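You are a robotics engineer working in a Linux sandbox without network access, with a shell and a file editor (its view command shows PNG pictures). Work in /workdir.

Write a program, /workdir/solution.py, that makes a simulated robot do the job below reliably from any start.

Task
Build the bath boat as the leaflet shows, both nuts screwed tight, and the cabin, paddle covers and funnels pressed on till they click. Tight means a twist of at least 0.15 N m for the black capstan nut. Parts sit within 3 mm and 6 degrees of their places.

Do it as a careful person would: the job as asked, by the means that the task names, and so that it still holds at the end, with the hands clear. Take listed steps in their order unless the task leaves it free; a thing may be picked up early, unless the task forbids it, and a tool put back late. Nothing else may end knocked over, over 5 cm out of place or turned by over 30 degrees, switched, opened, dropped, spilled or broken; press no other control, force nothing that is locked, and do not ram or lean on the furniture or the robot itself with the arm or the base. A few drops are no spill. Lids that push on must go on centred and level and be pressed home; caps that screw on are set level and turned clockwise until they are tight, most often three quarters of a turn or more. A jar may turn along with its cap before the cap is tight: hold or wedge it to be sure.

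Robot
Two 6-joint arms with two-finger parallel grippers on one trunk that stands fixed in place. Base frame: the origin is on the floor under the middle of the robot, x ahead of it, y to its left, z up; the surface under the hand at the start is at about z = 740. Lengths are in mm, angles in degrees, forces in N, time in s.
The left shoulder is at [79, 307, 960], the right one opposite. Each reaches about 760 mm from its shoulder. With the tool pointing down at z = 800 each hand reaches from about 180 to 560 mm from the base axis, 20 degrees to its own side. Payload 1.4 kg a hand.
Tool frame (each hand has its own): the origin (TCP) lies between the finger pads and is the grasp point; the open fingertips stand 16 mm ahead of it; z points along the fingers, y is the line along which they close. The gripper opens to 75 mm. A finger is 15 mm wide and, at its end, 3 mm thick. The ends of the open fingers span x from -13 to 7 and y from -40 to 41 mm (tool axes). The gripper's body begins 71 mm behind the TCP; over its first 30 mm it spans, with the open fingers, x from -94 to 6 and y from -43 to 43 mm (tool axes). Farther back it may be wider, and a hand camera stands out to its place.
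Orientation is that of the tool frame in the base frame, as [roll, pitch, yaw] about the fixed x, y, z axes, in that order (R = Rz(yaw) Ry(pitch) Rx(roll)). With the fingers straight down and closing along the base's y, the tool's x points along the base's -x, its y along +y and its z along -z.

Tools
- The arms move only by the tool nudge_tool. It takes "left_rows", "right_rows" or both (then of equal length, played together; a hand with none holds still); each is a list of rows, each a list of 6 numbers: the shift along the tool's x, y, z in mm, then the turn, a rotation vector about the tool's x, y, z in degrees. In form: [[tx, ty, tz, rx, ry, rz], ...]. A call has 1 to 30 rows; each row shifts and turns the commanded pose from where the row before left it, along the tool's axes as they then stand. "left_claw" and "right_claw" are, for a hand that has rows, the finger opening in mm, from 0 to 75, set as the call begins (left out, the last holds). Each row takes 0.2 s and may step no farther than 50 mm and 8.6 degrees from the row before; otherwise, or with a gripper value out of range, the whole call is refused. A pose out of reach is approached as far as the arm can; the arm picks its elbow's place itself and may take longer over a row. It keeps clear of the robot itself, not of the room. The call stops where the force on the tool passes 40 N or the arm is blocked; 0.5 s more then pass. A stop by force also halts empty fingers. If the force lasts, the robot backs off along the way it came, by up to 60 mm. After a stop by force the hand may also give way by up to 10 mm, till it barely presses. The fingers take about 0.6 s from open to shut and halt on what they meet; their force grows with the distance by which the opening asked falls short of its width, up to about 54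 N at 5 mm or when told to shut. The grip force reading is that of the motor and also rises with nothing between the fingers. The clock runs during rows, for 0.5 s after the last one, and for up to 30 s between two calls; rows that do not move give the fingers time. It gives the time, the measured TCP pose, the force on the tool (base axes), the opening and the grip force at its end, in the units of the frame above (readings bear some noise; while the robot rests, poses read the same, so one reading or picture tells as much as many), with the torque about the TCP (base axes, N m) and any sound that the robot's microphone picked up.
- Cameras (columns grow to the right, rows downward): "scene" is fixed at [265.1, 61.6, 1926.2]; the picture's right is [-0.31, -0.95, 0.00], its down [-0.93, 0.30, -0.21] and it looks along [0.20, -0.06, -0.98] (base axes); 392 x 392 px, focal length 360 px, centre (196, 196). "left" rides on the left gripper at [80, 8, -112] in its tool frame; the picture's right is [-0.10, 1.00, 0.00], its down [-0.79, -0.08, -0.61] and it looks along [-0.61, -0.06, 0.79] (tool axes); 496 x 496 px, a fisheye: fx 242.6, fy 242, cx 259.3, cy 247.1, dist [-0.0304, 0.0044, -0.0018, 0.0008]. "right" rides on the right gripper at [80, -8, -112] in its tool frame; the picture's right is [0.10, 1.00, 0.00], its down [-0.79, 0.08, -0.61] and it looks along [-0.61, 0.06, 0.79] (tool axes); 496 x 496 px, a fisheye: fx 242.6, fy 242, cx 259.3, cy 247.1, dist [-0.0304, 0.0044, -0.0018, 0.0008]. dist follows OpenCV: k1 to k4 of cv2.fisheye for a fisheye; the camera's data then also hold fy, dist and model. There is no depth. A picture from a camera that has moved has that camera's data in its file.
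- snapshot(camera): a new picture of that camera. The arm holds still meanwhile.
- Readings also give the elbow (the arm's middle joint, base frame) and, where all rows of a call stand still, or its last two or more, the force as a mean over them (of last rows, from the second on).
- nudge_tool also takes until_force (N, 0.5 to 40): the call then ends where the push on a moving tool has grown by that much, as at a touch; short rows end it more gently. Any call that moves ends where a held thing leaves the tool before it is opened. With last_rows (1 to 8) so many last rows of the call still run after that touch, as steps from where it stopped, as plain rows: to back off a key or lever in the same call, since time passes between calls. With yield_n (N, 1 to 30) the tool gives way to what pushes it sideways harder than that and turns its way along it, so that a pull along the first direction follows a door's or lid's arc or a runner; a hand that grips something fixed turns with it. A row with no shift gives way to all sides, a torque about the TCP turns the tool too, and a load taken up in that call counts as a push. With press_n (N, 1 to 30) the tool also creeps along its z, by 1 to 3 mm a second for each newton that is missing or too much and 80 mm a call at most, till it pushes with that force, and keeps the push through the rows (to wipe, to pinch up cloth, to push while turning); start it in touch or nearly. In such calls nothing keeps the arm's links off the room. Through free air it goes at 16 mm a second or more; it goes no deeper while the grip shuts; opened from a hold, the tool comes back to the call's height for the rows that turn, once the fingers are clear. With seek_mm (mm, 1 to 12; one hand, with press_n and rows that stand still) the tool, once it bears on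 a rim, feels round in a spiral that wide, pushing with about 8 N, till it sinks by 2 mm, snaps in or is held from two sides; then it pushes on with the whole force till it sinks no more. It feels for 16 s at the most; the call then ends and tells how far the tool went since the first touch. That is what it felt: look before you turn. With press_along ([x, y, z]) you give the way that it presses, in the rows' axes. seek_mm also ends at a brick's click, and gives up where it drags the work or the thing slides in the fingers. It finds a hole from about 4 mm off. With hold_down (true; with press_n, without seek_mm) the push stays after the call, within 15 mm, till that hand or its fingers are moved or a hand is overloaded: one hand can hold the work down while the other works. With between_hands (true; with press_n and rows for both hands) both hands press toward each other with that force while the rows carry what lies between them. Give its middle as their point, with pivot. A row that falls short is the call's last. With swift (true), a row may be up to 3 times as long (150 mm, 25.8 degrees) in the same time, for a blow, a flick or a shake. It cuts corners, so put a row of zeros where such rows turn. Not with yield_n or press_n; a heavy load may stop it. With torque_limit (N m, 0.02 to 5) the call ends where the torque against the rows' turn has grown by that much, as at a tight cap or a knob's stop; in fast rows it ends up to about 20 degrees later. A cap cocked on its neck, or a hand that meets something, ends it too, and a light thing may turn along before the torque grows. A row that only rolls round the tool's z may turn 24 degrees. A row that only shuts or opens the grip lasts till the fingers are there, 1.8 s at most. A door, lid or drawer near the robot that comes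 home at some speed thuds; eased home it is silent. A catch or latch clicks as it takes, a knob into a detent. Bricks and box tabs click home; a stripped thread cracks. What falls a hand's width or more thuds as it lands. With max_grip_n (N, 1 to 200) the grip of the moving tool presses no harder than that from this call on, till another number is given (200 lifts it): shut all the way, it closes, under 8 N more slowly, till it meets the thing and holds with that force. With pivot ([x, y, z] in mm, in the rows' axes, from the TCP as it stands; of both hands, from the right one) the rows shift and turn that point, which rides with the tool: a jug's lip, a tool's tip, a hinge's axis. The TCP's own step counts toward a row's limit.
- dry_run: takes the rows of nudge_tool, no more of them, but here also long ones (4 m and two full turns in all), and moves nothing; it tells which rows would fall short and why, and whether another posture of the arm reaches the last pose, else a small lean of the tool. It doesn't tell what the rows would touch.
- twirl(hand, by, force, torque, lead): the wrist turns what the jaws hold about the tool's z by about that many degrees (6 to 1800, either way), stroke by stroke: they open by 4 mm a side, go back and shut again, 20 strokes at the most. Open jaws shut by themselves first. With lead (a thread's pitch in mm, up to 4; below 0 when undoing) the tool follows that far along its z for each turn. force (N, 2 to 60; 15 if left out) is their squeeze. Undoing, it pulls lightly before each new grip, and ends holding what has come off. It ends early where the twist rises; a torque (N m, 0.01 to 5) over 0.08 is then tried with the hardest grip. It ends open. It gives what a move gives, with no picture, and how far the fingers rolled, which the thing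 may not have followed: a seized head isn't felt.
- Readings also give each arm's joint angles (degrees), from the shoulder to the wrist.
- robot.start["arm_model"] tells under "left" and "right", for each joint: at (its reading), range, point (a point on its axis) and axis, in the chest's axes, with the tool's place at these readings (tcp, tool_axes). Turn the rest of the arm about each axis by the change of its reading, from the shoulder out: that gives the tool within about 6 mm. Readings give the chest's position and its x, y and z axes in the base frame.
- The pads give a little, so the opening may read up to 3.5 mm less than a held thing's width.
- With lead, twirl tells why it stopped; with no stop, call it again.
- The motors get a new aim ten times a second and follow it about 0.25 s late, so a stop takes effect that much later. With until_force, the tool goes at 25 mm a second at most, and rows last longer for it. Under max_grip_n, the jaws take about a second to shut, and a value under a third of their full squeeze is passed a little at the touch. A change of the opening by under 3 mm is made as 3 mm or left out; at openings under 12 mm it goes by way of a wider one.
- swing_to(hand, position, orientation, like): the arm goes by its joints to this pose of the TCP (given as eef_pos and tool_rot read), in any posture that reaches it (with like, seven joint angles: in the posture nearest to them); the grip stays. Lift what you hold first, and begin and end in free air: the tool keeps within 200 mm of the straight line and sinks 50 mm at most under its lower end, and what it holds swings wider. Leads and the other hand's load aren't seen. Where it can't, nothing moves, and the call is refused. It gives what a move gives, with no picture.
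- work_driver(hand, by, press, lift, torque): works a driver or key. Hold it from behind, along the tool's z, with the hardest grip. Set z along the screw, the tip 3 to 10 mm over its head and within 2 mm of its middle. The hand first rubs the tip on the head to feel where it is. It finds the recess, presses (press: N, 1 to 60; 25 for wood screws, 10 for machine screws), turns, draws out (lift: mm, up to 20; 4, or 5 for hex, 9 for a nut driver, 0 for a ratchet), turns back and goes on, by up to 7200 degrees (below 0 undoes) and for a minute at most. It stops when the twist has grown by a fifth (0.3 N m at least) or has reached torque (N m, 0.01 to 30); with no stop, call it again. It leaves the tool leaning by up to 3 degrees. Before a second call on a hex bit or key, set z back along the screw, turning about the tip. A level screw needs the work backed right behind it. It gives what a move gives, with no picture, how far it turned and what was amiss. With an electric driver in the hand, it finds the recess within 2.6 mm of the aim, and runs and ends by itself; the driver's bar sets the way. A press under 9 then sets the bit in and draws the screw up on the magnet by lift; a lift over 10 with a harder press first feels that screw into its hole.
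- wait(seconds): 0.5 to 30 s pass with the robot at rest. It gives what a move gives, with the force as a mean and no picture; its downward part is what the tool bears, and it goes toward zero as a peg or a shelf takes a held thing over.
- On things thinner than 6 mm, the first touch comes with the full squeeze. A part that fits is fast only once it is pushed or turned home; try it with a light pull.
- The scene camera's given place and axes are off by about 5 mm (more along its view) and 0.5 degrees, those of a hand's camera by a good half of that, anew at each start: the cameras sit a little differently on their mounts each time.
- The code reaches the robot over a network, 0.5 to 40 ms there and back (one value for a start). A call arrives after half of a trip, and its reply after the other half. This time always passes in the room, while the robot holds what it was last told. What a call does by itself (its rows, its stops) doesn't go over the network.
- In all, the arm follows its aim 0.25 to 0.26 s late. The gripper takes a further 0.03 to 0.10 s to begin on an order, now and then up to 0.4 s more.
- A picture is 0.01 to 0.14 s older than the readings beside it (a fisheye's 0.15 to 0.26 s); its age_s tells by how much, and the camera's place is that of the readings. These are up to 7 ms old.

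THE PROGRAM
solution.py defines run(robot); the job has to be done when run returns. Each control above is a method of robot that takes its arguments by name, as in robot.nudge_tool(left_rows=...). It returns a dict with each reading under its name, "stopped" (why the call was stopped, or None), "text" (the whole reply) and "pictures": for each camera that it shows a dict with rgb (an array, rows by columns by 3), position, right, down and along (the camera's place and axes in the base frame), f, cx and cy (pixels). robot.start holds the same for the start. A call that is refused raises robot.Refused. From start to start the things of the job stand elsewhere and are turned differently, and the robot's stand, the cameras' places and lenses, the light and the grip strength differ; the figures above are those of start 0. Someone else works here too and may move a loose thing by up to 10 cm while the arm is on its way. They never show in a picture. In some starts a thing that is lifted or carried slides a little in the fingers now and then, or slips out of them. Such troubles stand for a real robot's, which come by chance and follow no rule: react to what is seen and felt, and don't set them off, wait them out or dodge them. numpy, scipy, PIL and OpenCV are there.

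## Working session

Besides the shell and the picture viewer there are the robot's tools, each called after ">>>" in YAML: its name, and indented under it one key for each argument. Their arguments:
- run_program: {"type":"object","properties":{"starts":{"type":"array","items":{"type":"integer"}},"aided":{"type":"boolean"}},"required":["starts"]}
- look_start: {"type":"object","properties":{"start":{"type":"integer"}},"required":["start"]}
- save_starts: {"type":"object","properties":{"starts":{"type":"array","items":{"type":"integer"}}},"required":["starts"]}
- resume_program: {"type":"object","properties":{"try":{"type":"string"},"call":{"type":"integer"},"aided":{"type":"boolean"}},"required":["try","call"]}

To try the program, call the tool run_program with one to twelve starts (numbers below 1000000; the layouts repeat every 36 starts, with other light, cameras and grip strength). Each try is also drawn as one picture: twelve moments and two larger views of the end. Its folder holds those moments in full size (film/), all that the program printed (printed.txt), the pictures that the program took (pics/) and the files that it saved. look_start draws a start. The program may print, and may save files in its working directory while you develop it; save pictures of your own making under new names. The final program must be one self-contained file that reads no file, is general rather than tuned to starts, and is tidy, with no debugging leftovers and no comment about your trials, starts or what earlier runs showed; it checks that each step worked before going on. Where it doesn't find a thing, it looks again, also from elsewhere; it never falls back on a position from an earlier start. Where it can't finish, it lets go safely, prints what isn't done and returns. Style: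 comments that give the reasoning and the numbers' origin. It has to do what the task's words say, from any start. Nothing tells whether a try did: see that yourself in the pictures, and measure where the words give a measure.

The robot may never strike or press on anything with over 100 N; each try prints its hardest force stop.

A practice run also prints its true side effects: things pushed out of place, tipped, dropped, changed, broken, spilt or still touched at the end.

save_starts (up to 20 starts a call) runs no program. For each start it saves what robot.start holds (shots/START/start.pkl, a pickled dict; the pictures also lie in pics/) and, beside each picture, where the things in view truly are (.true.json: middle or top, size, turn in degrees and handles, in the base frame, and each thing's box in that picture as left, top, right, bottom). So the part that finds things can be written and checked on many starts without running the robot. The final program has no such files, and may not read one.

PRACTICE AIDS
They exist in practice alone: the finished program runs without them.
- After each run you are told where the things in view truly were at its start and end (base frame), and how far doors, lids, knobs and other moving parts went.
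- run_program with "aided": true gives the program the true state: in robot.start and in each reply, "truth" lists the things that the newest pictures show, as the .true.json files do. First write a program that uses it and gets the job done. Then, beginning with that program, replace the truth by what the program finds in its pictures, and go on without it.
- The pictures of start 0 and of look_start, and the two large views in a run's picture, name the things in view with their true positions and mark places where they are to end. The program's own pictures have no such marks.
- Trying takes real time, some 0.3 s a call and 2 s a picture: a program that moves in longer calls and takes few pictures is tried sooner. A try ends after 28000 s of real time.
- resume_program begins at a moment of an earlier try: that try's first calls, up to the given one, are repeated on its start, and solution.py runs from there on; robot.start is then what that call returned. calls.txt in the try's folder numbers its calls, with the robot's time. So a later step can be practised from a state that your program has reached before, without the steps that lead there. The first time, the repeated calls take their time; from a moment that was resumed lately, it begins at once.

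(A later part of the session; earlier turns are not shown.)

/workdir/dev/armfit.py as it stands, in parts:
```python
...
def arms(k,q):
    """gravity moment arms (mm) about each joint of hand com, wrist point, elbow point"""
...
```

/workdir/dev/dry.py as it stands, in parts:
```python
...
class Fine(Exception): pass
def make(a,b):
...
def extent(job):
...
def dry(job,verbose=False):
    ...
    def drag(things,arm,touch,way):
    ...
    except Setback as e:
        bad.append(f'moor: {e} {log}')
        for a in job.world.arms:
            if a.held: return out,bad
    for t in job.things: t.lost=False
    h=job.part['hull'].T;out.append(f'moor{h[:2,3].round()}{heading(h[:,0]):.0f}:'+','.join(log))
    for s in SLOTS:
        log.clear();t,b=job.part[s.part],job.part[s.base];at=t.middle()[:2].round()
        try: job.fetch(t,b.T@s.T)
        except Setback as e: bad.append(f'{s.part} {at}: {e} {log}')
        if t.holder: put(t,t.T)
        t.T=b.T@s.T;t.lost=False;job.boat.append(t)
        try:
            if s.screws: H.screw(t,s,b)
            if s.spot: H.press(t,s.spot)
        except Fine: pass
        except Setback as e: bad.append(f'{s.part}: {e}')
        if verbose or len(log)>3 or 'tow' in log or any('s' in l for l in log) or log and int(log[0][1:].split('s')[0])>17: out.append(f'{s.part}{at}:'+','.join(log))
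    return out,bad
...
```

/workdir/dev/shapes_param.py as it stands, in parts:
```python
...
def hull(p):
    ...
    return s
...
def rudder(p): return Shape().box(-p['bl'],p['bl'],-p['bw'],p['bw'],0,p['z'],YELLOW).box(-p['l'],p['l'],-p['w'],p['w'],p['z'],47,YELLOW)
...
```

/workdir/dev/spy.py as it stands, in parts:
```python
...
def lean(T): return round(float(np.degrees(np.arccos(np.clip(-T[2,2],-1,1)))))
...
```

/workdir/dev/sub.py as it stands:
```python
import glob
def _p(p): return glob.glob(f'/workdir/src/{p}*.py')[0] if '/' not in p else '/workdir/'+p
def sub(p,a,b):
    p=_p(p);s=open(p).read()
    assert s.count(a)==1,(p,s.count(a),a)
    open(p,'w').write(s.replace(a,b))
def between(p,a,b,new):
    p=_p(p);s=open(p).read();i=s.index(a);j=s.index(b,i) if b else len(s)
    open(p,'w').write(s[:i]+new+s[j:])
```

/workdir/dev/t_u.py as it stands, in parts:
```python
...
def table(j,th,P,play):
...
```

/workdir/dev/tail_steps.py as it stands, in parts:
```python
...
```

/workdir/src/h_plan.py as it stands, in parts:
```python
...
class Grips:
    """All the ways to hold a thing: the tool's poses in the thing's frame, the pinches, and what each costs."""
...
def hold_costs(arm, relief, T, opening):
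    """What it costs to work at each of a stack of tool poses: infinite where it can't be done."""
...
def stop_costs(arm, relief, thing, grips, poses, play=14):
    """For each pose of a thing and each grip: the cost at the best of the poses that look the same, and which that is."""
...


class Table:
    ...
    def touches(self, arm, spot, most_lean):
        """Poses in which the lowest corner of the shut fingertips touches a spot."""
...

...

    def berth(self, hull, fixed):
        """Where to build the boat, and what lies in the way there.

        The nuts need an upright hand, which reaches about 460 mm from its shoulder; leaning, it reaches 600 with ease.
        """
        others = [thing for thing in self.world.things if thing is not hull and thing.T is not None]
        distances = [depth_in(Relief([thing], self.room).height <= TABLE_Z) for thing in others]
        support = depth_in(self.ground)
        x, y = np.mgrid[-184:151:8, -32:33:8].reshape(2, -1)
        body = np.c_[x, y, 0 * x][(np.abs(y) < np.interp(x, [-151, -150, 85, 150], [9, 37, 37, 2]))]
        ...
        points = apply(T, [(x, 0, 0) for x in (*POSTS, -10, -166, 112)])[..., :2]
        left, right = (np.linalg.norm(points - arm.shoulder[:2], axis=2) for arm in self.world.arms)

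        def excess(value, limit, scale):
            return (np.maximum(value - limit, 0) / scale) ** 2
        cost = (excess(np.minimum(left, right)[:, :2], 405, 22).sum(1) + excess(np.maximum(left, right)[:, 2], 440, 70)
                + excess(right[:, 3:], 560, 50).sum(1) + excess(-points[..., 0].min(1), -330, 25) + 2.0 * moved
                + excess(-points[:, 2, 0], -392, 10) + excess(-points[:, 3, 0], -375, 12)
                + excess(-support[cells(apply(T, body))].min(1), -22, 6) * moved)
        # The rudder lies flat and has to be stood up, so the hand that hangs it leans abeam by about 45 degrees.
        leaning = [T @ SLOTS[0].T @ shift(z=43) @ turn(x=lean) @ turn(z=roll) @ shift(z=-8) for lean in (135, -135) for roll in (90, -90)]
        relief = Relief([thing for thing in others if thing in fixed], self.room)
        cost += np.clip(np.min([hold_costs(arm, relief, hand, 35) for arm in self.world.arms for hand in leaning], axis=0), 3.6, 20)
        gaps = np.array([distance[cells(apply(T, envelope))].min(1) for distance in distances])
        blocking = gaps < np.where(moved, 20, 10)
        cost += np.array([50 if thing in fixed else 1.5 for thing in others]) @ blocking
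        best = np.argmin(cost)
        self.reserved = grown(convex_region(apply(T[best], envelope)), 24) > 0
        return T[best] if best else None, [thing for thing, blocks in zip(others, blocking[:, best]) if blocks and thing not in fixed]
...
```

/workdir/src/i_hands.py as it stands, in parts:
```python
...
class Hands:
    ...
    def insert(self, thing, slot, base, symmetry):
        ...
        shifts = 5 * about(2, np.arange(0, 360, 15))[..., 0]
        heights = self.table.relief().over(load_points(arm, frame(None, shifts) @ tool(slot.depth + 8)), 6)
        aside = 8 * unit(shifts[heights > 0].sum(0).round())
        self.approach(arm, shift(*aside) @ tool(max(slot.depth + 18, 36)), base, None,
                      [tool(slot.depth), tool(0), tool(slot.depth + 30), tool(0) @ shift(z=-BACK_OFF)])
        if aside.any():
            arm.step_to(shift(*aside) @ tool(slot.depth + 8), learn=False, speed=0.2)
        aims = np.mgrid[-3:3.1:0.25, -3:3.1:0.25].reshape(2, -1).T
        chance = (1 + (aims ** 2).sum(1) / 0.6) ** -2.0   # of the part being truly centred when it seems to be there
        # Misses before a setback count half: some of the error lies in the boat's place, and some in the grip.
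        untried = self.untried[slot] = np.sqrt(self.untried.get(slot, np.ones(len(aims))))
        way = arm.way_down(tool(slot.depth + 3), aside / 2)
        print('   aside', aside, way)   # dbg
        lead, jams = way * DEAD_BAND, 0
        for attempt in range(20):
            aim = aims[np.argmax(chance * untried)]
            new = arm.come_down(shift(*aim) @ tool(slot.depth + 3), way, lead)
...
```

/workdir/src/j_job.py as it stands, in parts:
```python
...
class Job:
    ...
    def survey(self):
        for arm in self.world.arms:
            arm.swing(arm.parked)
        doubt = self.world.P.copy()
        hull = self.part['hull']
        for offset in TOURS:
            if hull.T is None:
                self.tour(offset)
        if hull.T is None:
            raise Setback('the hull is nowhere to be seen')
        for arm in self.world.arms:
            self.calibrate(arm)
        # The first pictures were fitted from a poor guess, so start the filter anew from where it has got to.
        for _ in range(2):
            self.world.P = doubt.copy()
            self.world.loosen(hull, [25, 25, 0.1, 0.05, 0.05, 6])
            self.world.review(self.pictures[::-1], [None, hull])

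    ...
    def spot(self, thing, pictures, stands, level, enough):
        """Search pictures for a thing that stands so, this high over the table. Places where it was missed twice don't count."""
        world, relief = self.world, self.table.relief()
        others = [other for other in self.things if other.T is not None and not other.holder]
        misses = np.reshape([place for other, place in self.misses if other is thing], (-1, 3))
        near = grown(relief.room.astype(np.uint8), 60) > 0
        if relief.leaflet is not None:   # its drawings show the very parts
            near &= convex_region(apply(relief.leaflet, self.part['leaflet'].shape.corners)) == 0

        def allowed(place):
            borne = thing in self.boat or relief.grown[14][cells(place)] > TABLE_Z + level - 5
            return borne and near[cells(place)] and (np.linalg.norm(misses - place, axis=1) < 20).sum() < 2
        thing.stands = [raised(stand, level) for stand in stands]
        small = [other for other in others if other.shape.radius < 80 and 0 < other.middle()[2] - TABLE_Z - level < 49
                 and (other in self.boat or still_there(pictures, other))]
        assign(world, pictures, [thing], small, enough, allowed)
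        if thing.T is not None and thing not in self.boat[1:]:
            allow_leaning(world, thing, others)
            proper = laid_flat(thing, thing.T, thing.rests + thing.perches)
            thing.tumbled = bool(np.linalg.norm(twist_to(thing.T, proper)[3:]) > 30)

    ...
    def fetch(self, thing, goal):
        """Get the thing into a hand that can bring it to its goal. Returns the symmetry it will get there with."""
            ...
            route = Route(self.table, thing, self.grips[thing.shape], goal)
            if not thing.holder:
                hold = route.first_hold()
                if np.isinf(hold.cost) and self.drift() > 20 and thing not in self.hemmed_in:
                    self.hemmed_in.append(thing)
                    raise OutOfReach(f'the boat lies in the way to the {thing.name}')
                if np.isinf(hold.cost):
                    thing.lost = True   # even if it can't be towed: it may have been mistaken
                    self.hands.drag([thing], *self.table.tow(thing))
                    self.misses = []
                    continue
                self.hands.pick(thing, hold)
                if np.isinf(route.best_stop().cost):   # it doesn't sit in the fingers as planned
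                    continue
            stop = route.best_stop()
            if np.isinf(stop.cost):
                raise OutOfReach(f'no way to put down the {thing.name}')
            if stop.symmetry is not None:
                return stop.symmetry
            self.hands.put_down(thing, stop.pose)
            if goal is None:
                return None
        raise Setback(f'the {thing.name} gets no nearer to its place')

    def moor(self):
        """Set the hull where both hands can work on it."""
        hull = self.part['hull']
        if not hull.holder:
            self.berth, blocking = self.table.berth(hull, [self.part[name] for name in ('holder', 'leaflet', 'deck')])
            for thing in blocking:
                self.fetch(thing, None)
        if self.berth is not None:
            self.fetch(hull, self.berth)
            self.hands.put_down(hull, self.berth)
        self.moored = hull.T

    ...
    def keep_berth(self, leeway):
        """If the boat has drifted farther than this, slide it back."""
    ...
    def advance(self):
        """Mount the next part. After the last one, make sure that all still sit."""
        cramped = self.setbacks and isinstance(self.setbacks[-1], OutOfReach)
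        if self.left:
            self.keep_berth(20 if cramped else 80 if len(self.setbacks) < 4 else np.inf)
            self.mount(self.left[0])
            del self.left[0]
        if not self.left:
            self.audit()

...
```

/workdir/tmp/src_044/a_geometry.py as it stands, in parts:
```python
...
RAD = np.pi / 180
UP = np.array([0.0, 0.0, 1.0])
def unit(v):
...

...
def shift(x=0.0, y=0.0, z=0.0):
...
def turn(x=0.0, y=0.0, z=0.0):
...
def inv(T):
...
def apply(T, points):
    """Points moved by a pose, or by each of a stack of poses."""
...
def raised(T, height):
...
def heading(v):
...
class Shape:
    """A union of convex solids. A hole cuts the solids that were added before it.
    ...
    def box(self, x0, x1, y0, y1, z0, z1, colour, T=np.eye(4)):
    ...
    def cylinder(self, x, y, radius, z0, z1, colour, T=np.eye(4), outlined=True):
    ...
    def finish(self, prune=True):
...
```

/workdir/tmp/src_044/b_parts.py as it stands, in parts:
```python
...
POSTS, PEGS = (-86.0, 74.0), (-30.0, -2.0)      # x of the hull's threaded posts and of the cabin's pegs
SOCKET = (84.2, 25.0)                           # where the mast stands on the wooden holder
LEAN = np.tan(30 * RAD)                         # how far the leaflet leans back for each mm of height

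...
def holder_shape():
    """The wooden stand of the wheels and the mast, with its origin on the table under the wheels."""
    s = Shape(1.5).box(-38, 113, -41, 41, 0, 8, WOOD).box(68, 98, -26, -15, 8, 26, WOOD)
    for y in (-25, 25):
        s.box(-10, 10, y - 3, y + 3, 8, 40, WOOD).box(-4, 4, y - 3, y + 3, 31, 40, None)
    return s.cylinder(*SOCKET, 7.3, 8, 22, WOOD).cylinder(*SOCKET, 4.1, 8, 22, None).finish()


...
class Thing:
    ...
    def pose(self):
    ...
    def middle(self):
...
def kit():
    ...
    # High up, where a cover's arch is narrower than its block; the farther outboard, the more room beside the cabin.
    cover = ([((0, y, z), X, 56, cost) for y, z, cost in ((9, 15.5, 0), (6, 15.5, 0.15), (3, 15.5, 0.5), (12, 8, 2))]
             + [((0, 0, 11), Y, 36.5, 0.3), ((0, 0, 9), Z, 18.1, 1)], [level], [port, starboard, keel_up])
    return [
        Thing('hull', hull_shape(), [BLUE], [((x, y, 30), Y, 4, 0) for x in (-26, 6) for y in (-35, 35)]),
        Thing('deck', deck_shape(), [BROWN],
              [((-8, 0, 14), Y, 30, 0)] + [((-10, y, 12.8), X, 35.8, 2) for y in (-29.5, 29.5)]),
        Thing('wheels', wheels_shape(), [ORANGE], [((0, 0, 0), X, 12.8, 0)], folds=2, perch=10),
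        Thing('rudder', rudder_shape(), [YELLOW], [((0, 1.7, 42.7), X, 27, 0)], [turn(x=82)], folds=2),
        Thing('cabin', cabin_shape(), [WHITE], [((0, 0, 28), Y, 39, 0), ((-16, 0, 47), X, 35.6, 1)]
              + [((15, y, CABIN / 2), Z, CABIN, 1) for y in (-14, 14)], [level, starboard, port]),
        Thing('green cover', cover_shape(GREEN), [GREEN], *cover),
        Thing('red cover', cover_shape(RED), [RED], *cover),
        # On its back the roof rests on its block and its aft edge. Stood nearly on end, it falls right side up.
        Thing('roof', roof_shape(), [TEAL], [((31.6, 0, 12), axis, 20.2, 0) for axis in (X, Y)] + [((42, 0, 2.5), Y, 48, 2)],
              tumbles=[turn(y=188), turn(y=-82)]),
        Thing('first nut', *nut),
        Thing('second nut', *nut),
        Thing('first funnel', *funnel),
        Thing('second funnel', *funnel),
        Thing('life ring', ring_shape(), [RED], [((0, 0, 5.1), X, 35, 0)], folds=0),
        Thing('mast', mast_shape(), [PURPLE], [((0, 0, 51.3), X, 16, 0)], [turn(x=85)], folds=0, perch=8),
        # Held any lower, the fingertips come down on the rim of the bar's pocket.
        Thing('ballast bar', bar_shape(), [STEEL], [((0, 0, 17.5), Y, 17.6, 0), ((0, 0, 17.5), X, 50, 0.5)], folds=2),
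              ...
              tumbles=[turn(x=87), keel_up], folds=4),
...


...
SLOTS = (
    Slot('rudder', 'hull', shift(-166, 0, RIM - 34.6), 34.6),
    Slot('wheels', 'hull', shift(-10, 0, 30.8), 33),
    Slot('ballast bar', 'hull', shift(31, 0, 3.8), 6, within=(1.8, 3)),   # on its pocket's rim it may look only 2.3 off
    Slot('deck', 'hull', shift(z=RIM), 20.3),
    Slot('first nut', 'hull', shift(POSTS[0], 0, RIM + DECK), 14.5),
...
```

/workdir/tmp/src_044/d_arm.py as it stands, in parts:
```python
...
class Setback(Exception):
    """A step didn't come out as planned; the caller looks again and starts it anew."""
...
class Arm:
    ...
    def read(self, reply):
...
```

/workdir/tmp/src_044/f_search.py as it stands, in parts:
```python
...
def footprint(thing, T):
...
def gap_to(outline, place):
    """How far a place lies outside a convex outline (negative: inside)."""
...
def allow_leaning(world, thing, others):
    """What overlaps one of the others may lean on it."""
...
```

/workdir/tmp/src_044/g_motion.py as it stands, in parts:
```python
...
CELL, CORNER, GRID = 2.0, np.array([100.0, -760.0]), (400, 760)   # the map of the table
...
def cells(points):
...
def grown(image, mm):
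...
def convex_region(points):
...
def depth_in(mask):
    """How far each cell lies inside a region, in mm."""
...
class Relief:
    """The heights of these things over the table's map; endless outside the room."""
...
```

```bash
cd /workdir/dev; export OMP_NUM_THREADS=1; grep -n "LOWEST\|HIGHEST" ../src/d_arm.py | head -4; cat > t1.py <<'E'
from dry import *
job=make(5,5);thing=job.part['rudder'];G=Grips(thing)
ang=np.round(np.arctan2(G.poses[:,1,2],-G.poses[:,2,2])/RAD)
P=np.array([apply(inv(G.poses[k]),G.middles[k]) for k in range(len(ang))])
rel=Relief([],np.ones(GRID,bool));arm=job.world.arms[1]
for g,up in((-45,0),(-50,0),(-55,0),(-60,0),(-40,1),(-35,1)):
    k=np.flatnonzero((ang==g)&(abs(P[:,0])<1)&(P[:,2]>13)&((G.poses[:,2,0]>0)==up))
    gg=SimpleNamespace(poses=G.poses[k],widths=G.widths[k])
    row=''
    for d in range(200,640,30):
        T=np.array([shift(79+d*.9,-307+d*.436,740)@turn(z=y)@thing.rests[0] for y in range(0,360,15)])
        c=stop_costs(arm,rel,thing,gg,T)[0][:,0]
        row+=f' {d}:{np.isfinite(c).sum()}/{c.min():.1f}'
    print(g,up,row)
E
python3 t1.py;  cat ../tmp/dry?.txt | grep -B1 BAD | cut -c1-250; cat ../tmp/dry?.txt | grep -c moor
```

```text
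11:LOWEST, HIGHEST = np.array([-100, -40, 30, -85, 8, -115]), np.array([100, 112, 148, 85, 172, 115])
114:        return np.minimum(q - LOWEST, HIGHEST - q).min(-1)
220:        for q in np.clip(path, LOWEST - 3, HIGHEST + 3):
-45 0  200:14/0.7 230:10/0.7 260:9/0.7 290:8/0.7 320:9/0.7 350:8/0.7 380:8/0.7 410:7/0.7 440:5/0.7 470:5/0.7 500:2/0.7 530:2/0.7 560:1/1.1 590:0/inf 620:0/inf
-50 0  200:13/0.5 230:14/0.5 260:11/0.5 290:10/0.5 320:9/0.5 350:10/0.5 380:8/0.5 410:7/0.5 440:5/0.5 470:5/0.5 500:3/0.5 530:2/0.5 560:1/1.2 590:0/inf 620:0/inf
-55 0  200:13/0.4 230:14/0.4 260:15/0.4 290:13/0.4 320:12/0.4 350:10/0.4 380:10/0.4 410:7/0.4 440:6/0.4 470:4/0.4 500:3/0.4 530:2/0.4 560:1/1.7 590:0/inf 620:0/inf
-60 0  200:13/0.2 230:14/0.2 260:15/0.2 290:17/0.2 320:14/0.2 350:12/0.2 380:9/0.2 410:8/0.2 440:6/0.2 470:4/0.2 500:3/0.3 530:2/0.3 560:0/inf 590:0/inf 620:0/inf
-40 1  200:0/inf 230:0/inf 260:1/2.7 290:3/2.1 320:6/2.0 350:8/2.0 380:9/2.0 410:12/2.0 440:12/2.0 470:12/2.0 500:11/2.0 530:10/2.0 560:9/2.0 590:8/2.0 620:6/2.0
-35 1  200:0/inf 230:0/inf 260:1/3.1 290:2/2.7 320:4/2.5 350:4/2.5 380:7/2.5 410:10/2.5 440:12/2.5 470:12/2.5 500:11/2.5 530:10/2.5 560:9/2.5 590:8/2.5 620:6/2.5
6 10 [178. 132. 440.] 50 moor[378.  96.]-114:l0,l0 
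   BAD rudder [ 490. -260.]: no hand can bring the rudder to its place []
--
10 21 [235. 232. 608.] 52 moor[402.   0.]-84:r0,r0,l0 
   BAD rudder [335. -98.]: no hand can bring the rudder to its place []
17
```

```bash
cd /workdir/dev; export OMP_NUM_THREADS=1; cat > e1.py <<'E'
from sub import sub, between
between('h_plan', "        # The rudder lies flat and has to be stood up", "        gaps = np.array([distance[cells(apply(T, envelope))]", """        # The rudder lies flat and has to be stood up, so the hand that hangs it leans abeam by about 50 degrees.
        leaning = [T @ SLOTS[0].T @ shift(z=42.7) @ turn(z=side) @ turn(y=130) @ shift(z=-13.5) for side in (90, -90)]
        relief = Relief([thing for thing in others if thing in fixed], self.room)
        cost += np.clip(np.min([hold_costs(arm, relief, hand, 35) for arm in self.world.arms for hand in leaning], axis=0), 4, 20)
""")
E
python3 e1.py; sed -n '/The rudder lies flat/,/blocking =/p' ../src/h_plan.py; cat > dry_r.py <<'E'
from dry import *
import dry as D,io,contextlib
D.SLOTS=SLOTS[:1]
rng=np.random.default_rng(int(sys.argv[1]));n=0
L=[(10,21),(6,10),(20,20)] if sys.argv[1]=='3' else []
while n<int(sys.argv[2]):
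    a,b=L.pop() if L else rng.integers(26,size=2);job=make(a,b);e=extent(job)
    if e[0]<170 or e[1]<130 or e[2]>715: continue
    n+=1;t=time.time()
    with contextlib.redirect_stdout(io.StringIO()): out,bad=dry(job,True)
    print(a,b,round(time.time()-t),' '.join(out),*['   BAD '+x for x in bad],flush=True)
E
timeout 560 python3 dry_r.py 3 30
```

```text
        # The rudder lies flat and has to be stood up, so the hand that hangs it leans abeam by about 50 degrees.
        leaning = [T @ SLOTS[0].T @ shift(z=42.7) @ turn(z=side) @ turn(y=130) @ shift(z=-13.5) for side in (90, -90)]
        relief = Relief([thing for thing in others if thing in fixed], self.room)
        cost += np.clip(np.min([hold_costs(arm, relief, hand, 35) for arm in self.world.arms for hand in leaning], axis=0), 4, 20)
        gaps = np.array([distance[cells(apply(T, envelope))].min(1) for distance in distances])
        blocking = gaps < np.where(moved, 20, 10)
20 20 5 moor[394. -12.]-90:l0 rudder[ 573. -189.]:r13s-12
6 10 8 moor[386.  96.]-120:l0,l0 rudder[ 490. -260.]:r15,l8
10 21 22 moor[410. -12.]-84:r0,r0,l0 rudder[335. -98.]:    BAD rudder [335. -98.]: no hand can bring the rudder to its place []
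21 2 19 moor[386.  12.]90:r0,r0 rudder[ 591. -381.]:r18s-12,l7
4 6 8 moor[394. -12.]96:r0,l0 rudder[ 330. -125.]:l12,l8
22 15 6 moor[394. -24.]-90:r0 rudder[ 303. -251.]:r11,r7
8 11 18 moor[394. -36.]-90:r1,l0,r0,r0 rudder[ 366. -471.]:r10,r7
16 12 24 moor[386.  24.]90:r0,l0,r0,l0 rudder[ 429. -189.]:r13,l8
6 4 11 moor[410. -12.]-84:r0,l0 rudder[644. -47.]:r19,l12,r9
17 19 16 moor[394. -12.]-90:r1,r0,r1,r0 rudder[ 390. -359.]:r11,r7
23 13 19 moor[418. -24.]-84:l0,r0 rudder[ 314. -315.]:r11,r7
10 11 6 moor[386. -12.]-90:l0,r2 rudder[ 357. -231.]:r11,r7
17 15 12 moor[386.  24.]-90:r0,l0,l0,r0 rudder[ 347. -417.]:r11,r8
4 19 10 moor[386.  12.]96:r0,r0,r1 rudder[ 352. -169.]:l12,l6
20 7 8 moor[418. -12.]-84:l0 rudder[ 651. -130.]:r18,l11,l8
8 16 18 moor[394. -12.]-90:r1,l0,l0,r0,l0 rudder[ 548. -346.]:r10,r7
16 18 5 moor[394.  -3.]86: rudder[ 408. -415.]:r14,l9
22 7 20 moor[394. -12.]-90:l0,l0 rudder[ 318. -143.]:l18,r13,r8
24 7 6 moor[394.  48.]90:l0 rudder[ 484. -418.]:r13,r9
17 15 12 moor[386.  24.]-90:r0,l0,l0,r0 rudder[ 347. -417.]:r11,r8
6 12 8 moor[386.  36.]-120:l0,l0 rudder[537.  34.]:l11,l6
6 18 6 moor[370.   0.]-102:l0 rudder[ 540. -205.]:r15,r11
13 9 6 moor[394.  12.]-90:l0 rudder[292. -18.]:r12,r7
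13 24 9 moor[386. -12.]-102:l0,l0,l0 rudder[412. 356.]:l10,r7
24 5 24 moor[394. -12.]96:l0,l0,r3,l4,l0 rudder[ 343. -217.]:l13,l8
15 16 28 moor[394. -12.]-90:l0,r0,l0 rudder[ 750. -138.]:    BAD rudder [ 750. -138.]: no hand gets at the rudder []
6 7 11 moor[394.   0.]-96:l0,l0 rudder[ 644. -117.]:r17,r10,r7
12 19 17 moor[418. -12.]-96:r1,l0,r1,r1 rudder[ 542. -457.]:r11,r7
7 18 5 moor[383. -27.]-96: rudder[214. -27.]:r16,r7
16 5 10 moor[378.  48.]90:r0,r0,l0 rudder[ 268. -112.]:l12,l8
```

```bash
cd /workdir/dev; export OMP_NUM_THREADS=1; cat > t1.py <<'E'
from dry import *
L=[]
for a in range(26):
    job=make(a,a)
    for t in job.things:
        if t.pinches:
            d=min(np.linalg.norm((t.middle()-x.shoulder)[:2]) for x in job.world.arms)
            if d>635: L.append((round(d),a,t.name,t.middle().round()))
for l in sorted(L,key=lambda l:-l[0]): print(*l)
job=make(15,16);arm=job.world.arms[1];rel=Relief([],np.ones(GRID,bool))
for z in (748,760,780):
  print(z,[(d,round(hold_costs(arm,rel,raised(job.table.touches(arm,np.array([79+d,-307,z]),60),6),0).min(),1).item()) for d in range(660,760,10)])
t=job.part['rudder'];sp=apply(t.T,t.pinches[0][0]);print(sp,np.linalg.norm((sp-arm.shoulder)[:2]),job.part['leaflet'].T[:2,3])
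for o in job.things:
    c=hold_costs(arm,job.table.relief(o),raised(job.table.touches(arm,sp+6*UP,60),6),0).min()
    if np.isfinite(c): print(o.name,c)
E
python3 t1.py;  cat ../tmp/dry?.txt | tail -n +1 | grep -v "moor[^ ]*\( [^ ]*\)\{0,3\}:[lr0-9,]*$" | cut -c1-250; cat ../tmp/dry?.txt | grep -c moor
```

```text
718 11 red cover [760. 139. 749.]
706 19 rudder [ 765. -342.  745.]
701 25 red cover [761. 326. 749.]
699 16 second funnel [701. -22. 750.]
690 21 rudder [ 729. -133.  745.]
681 8 deck [706.  84. 750.]
681 8 mast [ 741. -320.  788.]
668 8 wheels [ 725. -233.  774.]
663 7 wheelhouse [ 721. -252.  754.]
663 24 ballast bar [ 706. -150.  750.]
661 1 wheelhouse [685. -86. 754.]
661 16 mast [ 715. -210.  788.]
660 0 second funnel [ 650. -596.  750.]
656 19 deck [ 686. -103.  750.]
652 14 second nut [705. 206. 749.]
648 13 first funnel [ 704. -221.  750.]
648 25 deck [667.  75. 750.]
641 0 roof [663.  82. 748.]
641 6 rudder [667. -96. 745.]
640 23 first funnel [ 671. -112.  750.]
638 17 deck [661. -84. 750.]
637 16 wheels [ 675. -132.  774.]
748 [(660, 1.1), (670, 1.3), (680, 1.4), (690, 1.7), (700, 2.0), (710, 2.2), (720, 2.8), (730, inf), (740, inf), (750, inf)]
760 [(660, 1.1), (670, 1.3), (680, 1.4), (690, 1.7), (700, 1.9), (710, 2.1), (720, 2.6), (730, 3.4), (740, inf), (750, inf)]
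780 [(660, 1.1), (670, 1.3), (680, 1.4), (690, 1.7), (700, 1.9), (710, 2.1), (720, 2.5), (730, 3.0), (740, inf), (750, inf)]
[ 764.24 -150.22  749.  ] 719.8979065644078 [735. 125.]
wheels 2.788997787240483
mast 1.9970347159442952
22 11 [307. 250. 670.] 46 moor[402. -12.]-84:l0,r0 deck[626. -45.]:tow,r6
7 21 [203. 143. 687.] 65 moor[394. -12.]-90:r1,r0,l0 wheelhouse[713. -85.]:tow,r4
6 10 [178. 132. 440.] 50 moor[378.  96.]-114:l0,l0 
   BAD rudder [ 490. -260.]: no hand can bring the rudder to its place []
22 19 [320. 292. 648.] 68 moor[410. -12.]-84:l0,l0 deck[635.  -2.]:tow,l9
23 5 [168. 129. 671.] 94 moor[394. -12.]-90:l0 
   BAD rudder [170. -16.]: no hand can bring the rudder to its place [] 
   BAD ballast bar [ 168. -230.]: no hand gets at the ballast bar []
13 6 [344. 295. 644.] 56 moor[394.  12.]-108:l0,l0,l0 first funnel[ 703. -259.]:r28s72,l4
1 7 [292. 262. 684.] 62 moor[394. -12.]-90:l0,l0 deck[640. -14.]:tow,r6 first nut[737. 341.]:tow,l2 wheelhouse[ 744. -290.]:r12s-12
3 25 [361. 333. 650.] 66 moor[402.  12.]84:r1,l0 deck[644.  14.]:tow,l9 wheelhouse[ 698. -251.]:r12s-24
2 18 [287. 239. 619.] 82 moor[386.  36.]90:l0 wheelhouse[ 676. -361.]:tow,r2
10 21 [235. 232. 608.] 52 moor[402.   0.]-84:r0,r0,l0 
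   BAD rudder [335. -98.]: no hand can bring the rudder to its place []
21 18 [224. 188. 563.] 53 moor[394.  12.]90:l0,r0 rudder[ 615. -393.]:r22s-12,l13,l9
5 17 [383. 377. 634.] 44 moor[386. -12.]-102:r0,r0,l1,r0,r1 first funnel[ 693. -324.]:r9s12
7 14 [240. 237. 655.] 59 moor[418. -12.]-84:r0 wheelhouse[ 707. -402.]:tow,r3
6 3 [236. 222. 584.] 73 moor[370.   0.]-102:r0,l0,l0 rudder[577.  29.]:l24s-12,l13,r10
19 11 [338. 281. 655.] 83 moor[402. -12.]-90:r0,l0,r0 rudder[ 707. -400.]:tow,r12,r7
17 17 [367. 312. 638.] 50 moor[402. -36.]-84:r1,r0,r1 deck[661. -84.]:tow,r9
22 17 [334. 324. 685.] 93 moor[402.   0.]-90:l0,l0,l0 rudder[424. 284.]:l18,r13s12 green cover[740. 384.]:tow,l5
1 4 [292. 299. 689.] 76 moor[410.   0.]-102:l0 first nut[737. 411.]:tow,l2 wheelhouse[ 744. -220.]:tow,r3
8 8 [381. 331. 681.] 76 moor[410. -12.]-84:r1,l3 deck[706.  84.]:tow,tow,l11,l2
15 13 [276. 257. 632.] 99 moor[394. -12.]-90:l1,r0,l0,r0,l0 rudder[ 684. -198.]:tow,r19,r11,r8
31
```

```bash
cd /workdir/dev; export OMP_NUM_THREADS=1; pkill -f dry.py; cat > e1.py <<'E'
from sub import sub, between
sub('h_plan', "(lean < np.where(opening > 0, 55, 63))", "(lean < 63)")
sub('h_plan', """    # Within 200 mm of the trunk the robot often refuses a pose.
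""", """    cost[k] += 4 * ((lean[k] > 54) & (opening[k] > 0))   # so flat a hold is a last resort
    # Within 200 mm of the trunk the robot often refuses a pose.
""")
E
python3 e1.py; cat > t1.py <<'E'
from dry import *
import dry as D
S=SLOTS;D.SLOTS=S[:1];ims=[]
for a,b in((10,21),(23,5)):
    job=make(a,b);print(dry(job,True))
    img=np.zeros(GRID+(3,),np.uint8);img[job.table.room]=60;img[job.table.ground]=(120,120,120);img[job.table.reserved]=(200,120,120);img[job.table.relief().height>740]=(0,160,255)
    ims.append(cv2.resize(img[::-1,::-1],None,fx=.75,fy=.75))
cv2.imwrite('../tmp/m.png',np.hstack(ims))
for a in range(26):
    job=make(a,a)
    for t in job.things:
        if t.pinches and t.middle()[0]<225: print(a,t.name,t.middle()[:2].round(),end='; ')
E
python3 t1.py
```

```text
(['moor[410. -12.]-84:r0,r0,l0', 'rudder[335. -98.]:'], ['rudder [335. -98.]: no hand can bring the rudder to its place []'])
(['moor[394. -12.]-90:l0', 'rudder[170. -16.]:'], ['rudder [170. -16.]: no hand can bring the rudder to its place []'])
1 rudder [219. -71.]; 1 green cover [212. 160.]; 1 second nut [183. 397.]; 1 ballast bar [218.  10.]; 2 second nut [209. 378.]; 10 rudder [ 196. -306.]; 12 red cover [221. 570.]; 18 wheelhouse [ 215. -362.]; 20 second funnel [ 200. -239.]; 21 life ring [193. 385.]; 
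```

View /workdir/tmp/m.png

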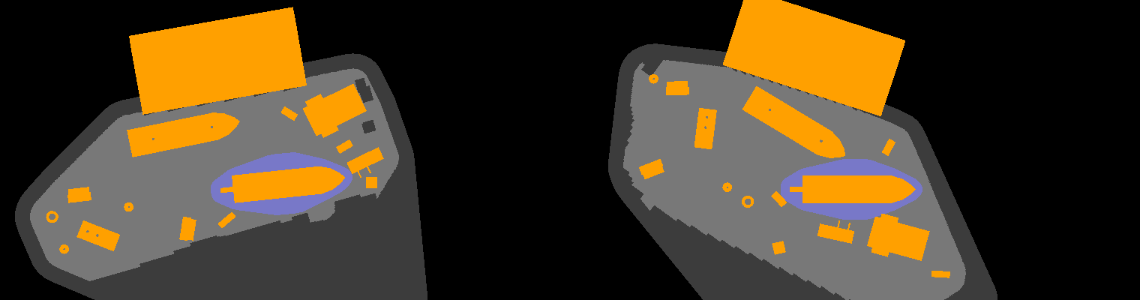

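```bash
cd /workdir; cat src/f_search.py
```

```text
from e_world import *

# ------------------------------------------------------------------- finding

LYING = np.array([4, 4, 0.2, 0.3, 0.3, 5])   # the spread of a pose on the table that isn't refined yet


def hand_mask(picture):
    """The pixels that the hand itself hides, or that lie outside the fisheye's circle."""
    if 'hand' not in picture.maps:
        steps = np.arange(0, picture.size, 4) + 1.5
        pixels = np.stack(np.meshgrid(steps, steps), -1).reshape(-1, 2)
        tool = inv(picture.arm.mount)
        hidden = np.isfinite(cast_scene([(picture.fingers, tool), (HAND_BODY, tool)], picture.rays(pixels))[0])
        hidden = (hidden | ~picture.shows(pixels, 2)).reshape(len(steps), -1).astype(np.uint8)
        picture.maps['hand'] = cv2.resize(cv2.dilate(hidden, np.ones((3, 3))), (picture.size,) * 2,
                                          interpolation=cv2.INTER_NEAREST) > 0
    return picture.maps['hand']


def unhidden(picture, pixels, margin=5):
    return picture.shows(pixels, margin) & (picture.sample(pixels, hand_mask(picture).astype(np.float32)) < 0.5)


def patches(picture, thing):
    """The places where a patch of the thing's colours suggests that it lies."""
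    like = np.max([picture.likeness(colour) for colour in thing.colours], axis=0)
    mask = ((like > 0.5) & (like > picture.likeness(TABLE)) & ~hand_mask(picture)).astype(np.uint8)
    mask = cv2.morphologyEx(mask, cv2.MORPH_CLOSE, np.ones((3, 3)))
    count, labels, stats, centres = cv2.connectedComponentsWithStats(mask)
    height = apply(thing.stands[0], thing.pinches[0][0])[2]   # the colours are those round its first pinch
    side = np.sort(thing.shape.high - thing.shape.low)
    places = []
    for i in np.argsort(-stats[1:, 4]) + 1:
        place = picture.on_plane(centres[i], TABLE_Z + height)
        distance = np.linalg.norm(place - picture.T[:3, 3])
        area = stats[i, 4] * (distance / picture.focal[0]) ** 2
        if stats[i, 4] >= 8 and distance < 750 and thing.least < area < 2 * side[1] * side[2]:
            places.append(place)
    return places


def region_match(picture, thing, T, reach):
    """Paint the thing at pose T and slide that over the picture by up to reach mm.

    Returns a score (1: every pixel has its colour and none of them lies just outside) and the pose.
    """
    shape, seen = thing.shape, inv(picture.T) @ T
    pixels = picture.project(apply(seen, shape.corners))
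    step = max(1.0, np.ptp(pixels, axis=0).max() / 48)
    slide = int(reach * picture.focal[0] / np.linalg.norm(apply(seen, shape.middle)) / step) + 1
    columns, rows = (np.arange(a - (3 + slide) * step, b + (3 + slide) * step, step) for a, b in zip(pixels.min(0), pixels.max(0)))
    grid = np.stack(np.meshgrid(columns, rows), -1)
    inner = grid[slide:-slide, slide:-slide]
    painted = cast_scene([(shape, seen)], picture.rays(inner.reshape(-1, 2)), picture.T[2, :3])[1].reshape(inner.shape[:2])
    solid = painted != UNKNOWN
    known = unhidden(picture, grid, 1)
    around = (cv2.dilate(solid.astype(np.uint8), np.ones((5, 5))) > 0) & ~solid
    table = picture.sample(grid, picture.likeness(TABLE))

    def correlate(values, template):
        return cv2.matchTemplate((values * known).astype(np.float32), template.astype(np.float32), cv2.TM_CCORR)

    colours = set(painted[solid]) - {GLARE, SHADED}
    if not colours:
        return 0.0, T
    like = {colour: picture.sample(grid, picture.likeness(colour)) for colour in colours}
    total = sum(correlate(like[colour] - 0.5 * table, painted == colour) for colour in colours)
    total = total - correlate(np.max([like[colour] for colour in colours], axis=0) * (1 - table), around)
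    total /= np.isin(painted, list(colours)).sum()
    row, column = np.unravel_index(np.argmax(total), total.shape)
    middle = apply(T, shape.middle)
    pixel = picture.project(apply(seen, shape.middle)) + step * (np.array([column, row]) - slide)
    return float(total[row, column]), shift(*(picture.on_plane(pixel, middle[2]) - middle)) @ T


def in_view(picture, place, radius):
    """How well a picture shows a ball: the share of it that is clear, over the square of its distance in m."""
    around = place + radius * np.array([[0, 0, 0], [1, 0, 0], [-1, 0, 0], [0, 1, 0], [0, -1, 0], [0.7, 0.7, 0], [-0.7, 0.7, 0],
                                        [0.7, -0.7, 0], [-0.7, -0.7, 0]])
    clear = unhidden(picture, picture.project(apply(inv(picture.T), around)))
    return clear.mean() ** 4 / (np.linalg.norm(place - picture.T[:3, 3]) / 1000) ** 2


def still_there(pictures, thing):
    """Whether a thing shows where it is thought to be, or that place doesn't show at all."""
    views = [picture for picture in pictures if in_view(picture, thing.middle(), 10) > 4]
    return not views or any(region_match(picture, thing, thing.T, 8)[0] > 0.35 for picture in views)


def guess_pose(world, picture, thing, place):
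    """Try every way in which the thing could lie at a place. Returns the best few, as (score, pose)."""
    guesses = []
    for rest in thing.stands:
        span = 360 if rest[2, 2] < 0.99 else 360 / thing.folds if thing.folds else 1
        for yaw in np.arange(0, span, 15):
            T = shift(place[0], place[1], TABLE_Z) @ turn(z=yaw) @ rest
            guesses.append(region_match(picture, thing, T, 8 + 0.5 * thing.shape.radius))
    guesses.sort(key=lambda guess: -guess[0])
    fits = [try_pose(world, picture, thing, T) for score, T in guesses[:4] if score > max(0.2, 0.7 * guesses[0][0])]
    return [((fit.score + fit.support) / 2, picture.T @ fit.T) for fit in fits]


def sightings(world, pictures, thing, allowed=lambda place: True):
    """All that looks like the thing in these pictures, as (score, pose), the best first.

    What lies on the table shows at the same place from everywhere; the leaflet's drawings don't.
    """
    shown = [(i, *place) for i, picture in enumerate(pictures) for place in patches(picture, thing) if allowed(place)]
    shown, found, size = np.reshape(shown, (-1, 4)), [], 12 + 0.6 * thing.shape.radius
    for _ in range(16):
        if len(shown) == 0:
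            break
        near = np.linalg.norm(shown[:, None, 1:] - shown[:, 1:], axis=2) < size
        group = near[np.argmax(near.sum(1))]
        place, witnesses, shown = np.median(shown[group, 1:], axis=0), shown[group, 0], shown[~group]
        quality = np.array([in_view(picture, place, 0.8 * thing.shape.radius) for picture in pictures])
        views = [i for i in np.argsort(-quality)[:6] if quality[i] >= 0.2 * quality.max()]
        if len(witnesses) < 0.5 * min(len(views), 4):
            continue
        options = []
        for i in [i for i in views if i in witnesses][:4]:
            for score, T in guess_pose(world, pictures[i], thing, place):
                # Glare or the arm's shadow may spoil every third view.
                regions = np.sort([region_match(pictures[k], thing, T, 10)[0] for k in views])[len(views) // 3:]
                options.append((score * np.clip(regions.mean() / 0.7, 0, 1), T))
            if max([score for score, T in options], default=0) > 0.6:
                break
        if options:
            found.append(max(options, key=lambda option: option[0]))
    return sorted(found, key=lambda option: -option[0])


def try_pose(world, picture, thing, T):
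    """The fit that comes of a guess of how a thing lies."""
    G = both(inv(picture.T)) @ lever(T[:3, 3] - apply(T, thing.shape.middle)) * [3, 3, 0.3, 0.3, 0.3, 6]
    return search_pose(picture, thing.shape, inv(picture.T) @ T, G @ G.T + world.doubt(picture, T), world.bodies(picture, thing)[:2])


def laid_flat(thing, T, rests):
    """The pose nearest to T in which the thing lies in one of these ways."""
    def misfit(pose):
        return np.linalg.norm(twist_to(T, pose)[2:])
    options = []
    for rest in rests:
        for S in thing.symmetries:
            M = T[:3, :3] @ (rest @ S)[:3, :3].T
            yaw = heading((M[0, 0] + M[1, 1], M[1, 0] - M[0, 1]))
            options.append(shift(*apply(T, thing.shape.middle)[:2], TABLE_Z) @ turn(z=yaw) @ rest @ S)
    return min(options, key=misfit)


def footprint(thing, T):
    return cv2.convexHull(apply(T, thing.shape.corners)[:, :2].astype(np.float32))


def gap_to(outline, place):
    """How far a place lies outside a convex outline (negative: inside)."""
    return -cv2.pointPolygonTest(outline, (float(place[0]), float(place[1])), True)


def assign(world, pictures, things, others, enough=0.3, allowed=lambda place: True):
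    """Give each of these things the best of its sightings that is off the others and that no twin has taken."""
    taken = [footprint(thing, thing.T) for thing in others if thing.T is not None and not thing.holder]

    def free(place):
        return allowed(place) and all(gap_to(outline, place) > 3 for outline in taken)
    found = {}
    for thing in things:   # twins share their shape, and so their sightings
        if thing.shape not in found:
            found[thing.shape] = sightings(world, pictures, thing, free)
            print('   sightings', thing.name, [(round(float(s), 2), *apply(T, thing.shape.middle).astype(int).tolist()) for s, T in found[thing.shape]])   # dbg
    options = [(score, thing, T) for thing in things for score, T in found[thing.shape]]
    for score, thing, T in sorted(options, key=lambda option: -option[0]):
        if score > enough and thing.T is None and free(apply(T, thing.shape.middle)):
            world.place(thing, laid_flat(thing, T, thing.stands), LYING)
            taken.append(footprint(thing, thing.T))


def allow_leaning(world, thing, others):
    """What overlaps one of the others may lean on it."""
    corners = apply(thing.T, thing.shape.corners)
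    if any(gap_to(footprint(other, other.T), corner) < 2 for other in others for corner in corners):
        world.loosen(thing, [0, 0, 4, 8, 8, 0])


def leaflet_pose(pictures):
    """Where the leaflet stands, if anywhere. Averaged over all pictures, fine detail cancels out except on a printed surface."""
    x, y, z = np.mgrid[400:1100:5, -600:600:5, 10:200:10]
    points, total, count = np.stack([x, y, z + TABLE_Z], -1).reshape(len(x), -1, 3), 0.0, 3.0
    for picture in pictures:
        tone = np.log(picture.raw.min(-1) + np.float32(20))
        detail = np.clip(cv2.GaussianBlur(tone, (0, 0), 1.2) - cv2.GaussianBlur(tone, (0, 0), 4), -0.15, 0.15)
        pixels = picture.project(apply(inv(picture.T), points))
        clear = unhidden(picture, pixels)
        total, count = total + clear * picture.sample(pixels, detail), count + clear
    printed = np.ascontiguousarray(np.abs(total / count).reshape(x.shape).T, np.float32)
    face = [(LEAN * height, aside, height - 10) for aside in range(-200, 201, 10) for height in z[0, 0]]
    best, pose = 0.035, None   # its print gives about 0.055
    for yaw in range(-36, 37, 2):
        steps = np.rint(apply(turn(z=yaw), face) / [5, 5, 10]).astype(int)
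        score = sum(np.roll(printed[k], (-j, -i), (0, 1)) for i, j, k in steps) / len(face)
        j, i = np.unravel_index(np.argmax(score), score.shape)
        if score[j, i] > best:
            best, pose = score[j, i], shift(x[i, j, 0], y[i, j, 0], TABLE_Z) @ turn(z=yaw)
    print('   leaflet', round(best, 3), np.median(score).round(3), pose is not None and (pose[:2, 3], heading(pose[:, 0]).round()))   # dbg
    return pose
```

```bash
cd /workdir/dev; export OMP_NUM_THREADS=1; cat > e1.py <<'E'
from sub import sub, between
sub('h_plan', "(lean < 63)", "(lean < np.where(opening > 0, 55, 63))")
sub('h_plan', """    cost[k] += 4 * ((lean[k] > 54) & (opening[k] > 0))   # so flat a hold is a last resort
""", "")
between('h_plan', "        # The rudder lies flat and has to be stood up", "        gaps = np.array([distance[cells(apply(T, envelope))]", "")
sub('h_plan', """    def berth(self, hull, fixed):
""", """    def hanging_costs(self, rudder, hulls, fixed):
        \"\"\"What it costs to hang the rudder, for a stack of poses of the hull.

        It lies flat and has to be stood up, so the hand leans abeam by 50 degrees; and it needs room on the table to take it so.
        \"\"\"
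        middle, _, width, _ = rudder.pinches[0]
        grip = SimpleNamespace(poses=(shift(*middle) @ turn(z=-90) @ turn(y=130) @ shift(z=-13.5))[None], widths=np.array([width]))
        now, then = self.relief(rudder), Relief([thing for thing in fixed if thing.T is not None], self.room)
        stages = self.stages(rudder, now, 2)
        return np.min([stop_costs(arm, then, rudder, grip, hulls @ SLOTS[0].T, 8)[0][:, 0]
                       + 25 * np.isinf(stop_costs(arm, now, rudder, grip, stages)[0]).all() for arm in self.world.arms], axis=0)

    def berth(self, hull, rudder, fixed):
""")
sub('h_plan', """                + excess(-support[cells(apply(T, body))].min(1), -22, 6) * moved)
""", """                + excess(-support[cells(apply(T, body))].min(1), -22, 6) * moved
                + np.clip(self.hanging_costs(rudder, T, fixed), 4, 40))
""")
sub('j_job', "self.table.berth(hull, [self.part[name] for name in ('holder', 'leaflet', 'deck')])", "self.table.berth(hull, self.part['rudder'], fixed)")
sub('j_job', """        hull = self.part['hull']
        if not hull.holder:
""", """        hull, *fixed = (self.part[name] for name in ('hull', 'holder', 'leaflet', 'deck'))
        if not hull.holder:
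""")
sub('j_job', """        if self.left:
            self.keep_berth(""", """        if cramped and len(self.boat) == 1:
            self.moor()
        if self.left:
            self.keep_berth(""")
sub('j_job', """                    self.hands.drag([thing], *self.table.tow(thing))
                    self.misses = []
""", """                    try:
                        tow = self.table.tow(thing)
                    except Setback:
                        break
                    self.hands.drag([thing], *tow)
                    self.misses = []
""")
sub('j_job', """        raise Setback(f'the {thing.name} gets no nearer to its place')
""", """        self.make_room(thing)
        raise Setback(f'the {thing.name} gets no nearer to its place')

    def make_room(self, thing):
        \"\"\"Set aside the loose part that is most in the way of a hand that leans out to a thing, if there is one.\"\"\"
        back = min((arm.shoulder - thing.middle() for arm in self.world.arms), key=np.linalg.norm)
        way = depth_in(grown(convex_region(thing.middle() + np.outer([95, 140], unit(back * [1, 1, 0]))), 90))
        loose = [other for other in self.things if other.pinches and other.T is not None and other not in self.boat]
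        other, berth = max(loose, key=lambda other: way[cells(other.middle())]), self.table.reserved
        if way[cells(other.middle())]:
            self.table.reserved = berth | (way > 0)
            try:
                self.fetch(other, None)
            finally:
                self.table.reserved = berth
""")
sub('j_job', """            allow_leaning(world, thing, others)
            proper =""", """            if level == 0 and stands is not thing.perches and holder.T is not None:
                thing.T = raised(thing.T, PLATE * (gap_to(footprint(holder, holder.T), thing.middle()) < -2))
            allow_leaning(world, thing, others)
            proper =""")
sub('j_job', """        world, relief = self.world, self.table.relief()
        others = [other""", """        world, relief, holder = self.world, self.table.relief(), self.part['holder']
        others = [other""")
sub('b_parts', """SOCKET = (84.2, 25.0)                           # where the mast stands on the wooden holder
""", """PLATE, SOCKET = 8.0, (84.2, 25.0)               # the wooden holder: its plate's height, and where the mast stands
""")
sub('b_parts', """    s = Shape(1.5).box(-38, 113, -41, 41, 0, 8, WOOD).box(68, 98, -26, -15, 8, 26, WOOD)
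    for y in (-25, 25):
        s.box(-10, 10, y - 3, y + 3, 8, 40, WOOD).box(-4, 4, y - 3, y + 3, 31, 40, None)
    return s.cylinder(*SOCKET, 7.3, 8, 22, WOOD).cylinder(*SOCKET, 4.1, 8, 22, None).finish()
""", """    s = Shape(1.5).box(-38, 113, -41, 41, 0, PLATE, WOOD).box(68, 98, -26, -15, PLATE, 26, WOOD)
    for y in (-25, 25):
        s.box(-10, 10, y - 3, y + 3, PLATE, 40, WOOD).box(-4, 4, y - 3, y + 3, 31, 40, None)
    return s.cylinder(*SOCKET, 7.3, PLATE, 22, WOOD).cylinder(*SOCKET, 4.1, PLATE, 22, None).finish()
""")
sub('b_parts', "folds=0, perch=8)", "folds=0, perch=PLATE)")
sub('b_parts', """[((0, 1.7, 42.7), X, 27, 0)], [turn(x=82)], folds=2),""", """[((0, 1.7, 42.7), X, 27, 0), ((0, 0, 42.7), Y, 12.8, 1), ((0, 0, 4), X, 23, 1)],
              [turn(x=82)], [turn(y=87), keel_up], 2),""")
sub('i_hands', "(1 + (aims ** 2).sum(1) / 0.6) ** -2.0", "(1 + (aims ** 2).sum(1) / 1.8) ** -3.0")
E
python3 e1.py; grep -n "berth" spy.py tail_steps.py; python3 - <<'E'
import re
s=open('dry.py').read()
s=s.replace("""        try: job.fetch(t,b.T@s.T)
        except Setback as e: bad.append(f'{s.part} {at}: {e} {log}')
""","""        for k in range(3):
            try: job.fetch(t,b.T@s.T);break
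            except Setback as e:
                log.append('SB');t.lost=False
                if k==2: bad.append(f'{s.part} {at}: {e} {log}')
                elif isinstance(e,OutOfReach) and len(job.boat)==1:
                    with suppress(Setback): job.moor()
                    h=job.part['hull'].T;log.append(f'moor{h[:2,3].round()}{heading(h[:,0]):.0f}')
                for x in job.things: x.lost=False
""").replace("or 'tow' in log or","or 'tow' in log or 'SB' in log or")
open('dry.py','w').write(s)
E
cat > t1.py <<'E'
from dry import *
import dry as D
S=SLOTS;D.SLOTS=S[:1];ims=[]
r=kit()[3];print([apply(T,r.shape.corners)[:,2].round(1) for T in r.tumbles[:1]])
for a,b in((10,21),(23,5),(15,16),(20,20),(5,5)):
    t=time.time();job=make(a,b);print(dry(job,True),round(time.time()-t))
E
python3 t1.py
```

```text
[array([23.1,  0.2,  0.2, 23.1, 25. ,  2. ,  2. , 25. , 27. ,  0. ,  0. , 27. , 27.6,  0.6,  0.6, 27.6])]
(['moor[410. -12.]-84:r0,r0,l0', 'rudder[335. -98.]:SB,r1,r0,moor[418. -36.]-84,l11,l7'], []) 21
(['moor[394. -12.]-90:l0', 'rudder[170. -16.]:SB,r0,moor[426. -36.]-90,SB,SB'], ["rudder [170. -16.]: the rudder gets no nearer to its place ['SB', 'r0', 'moor[426. -36.]-90', 'SB', 'SB']"]) 26
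(['moor[394. -12.]-90:l0,r0,l0', 'rudder[ 750. -138.]:r4,SB,tow,tow,tow,tow,tow,tow,tow,r3,SB,tow,tow,l28s-12,l15,r7'], []) 91
(['moor[394. -12.]-90:l0', 'rudder[ 573. -189.]:r13s-12'], []) 3
(['moor[402. -12.]-90:r1,l0', 'rudder[301. -10.]:r19,r16,r8'], []) 21
```

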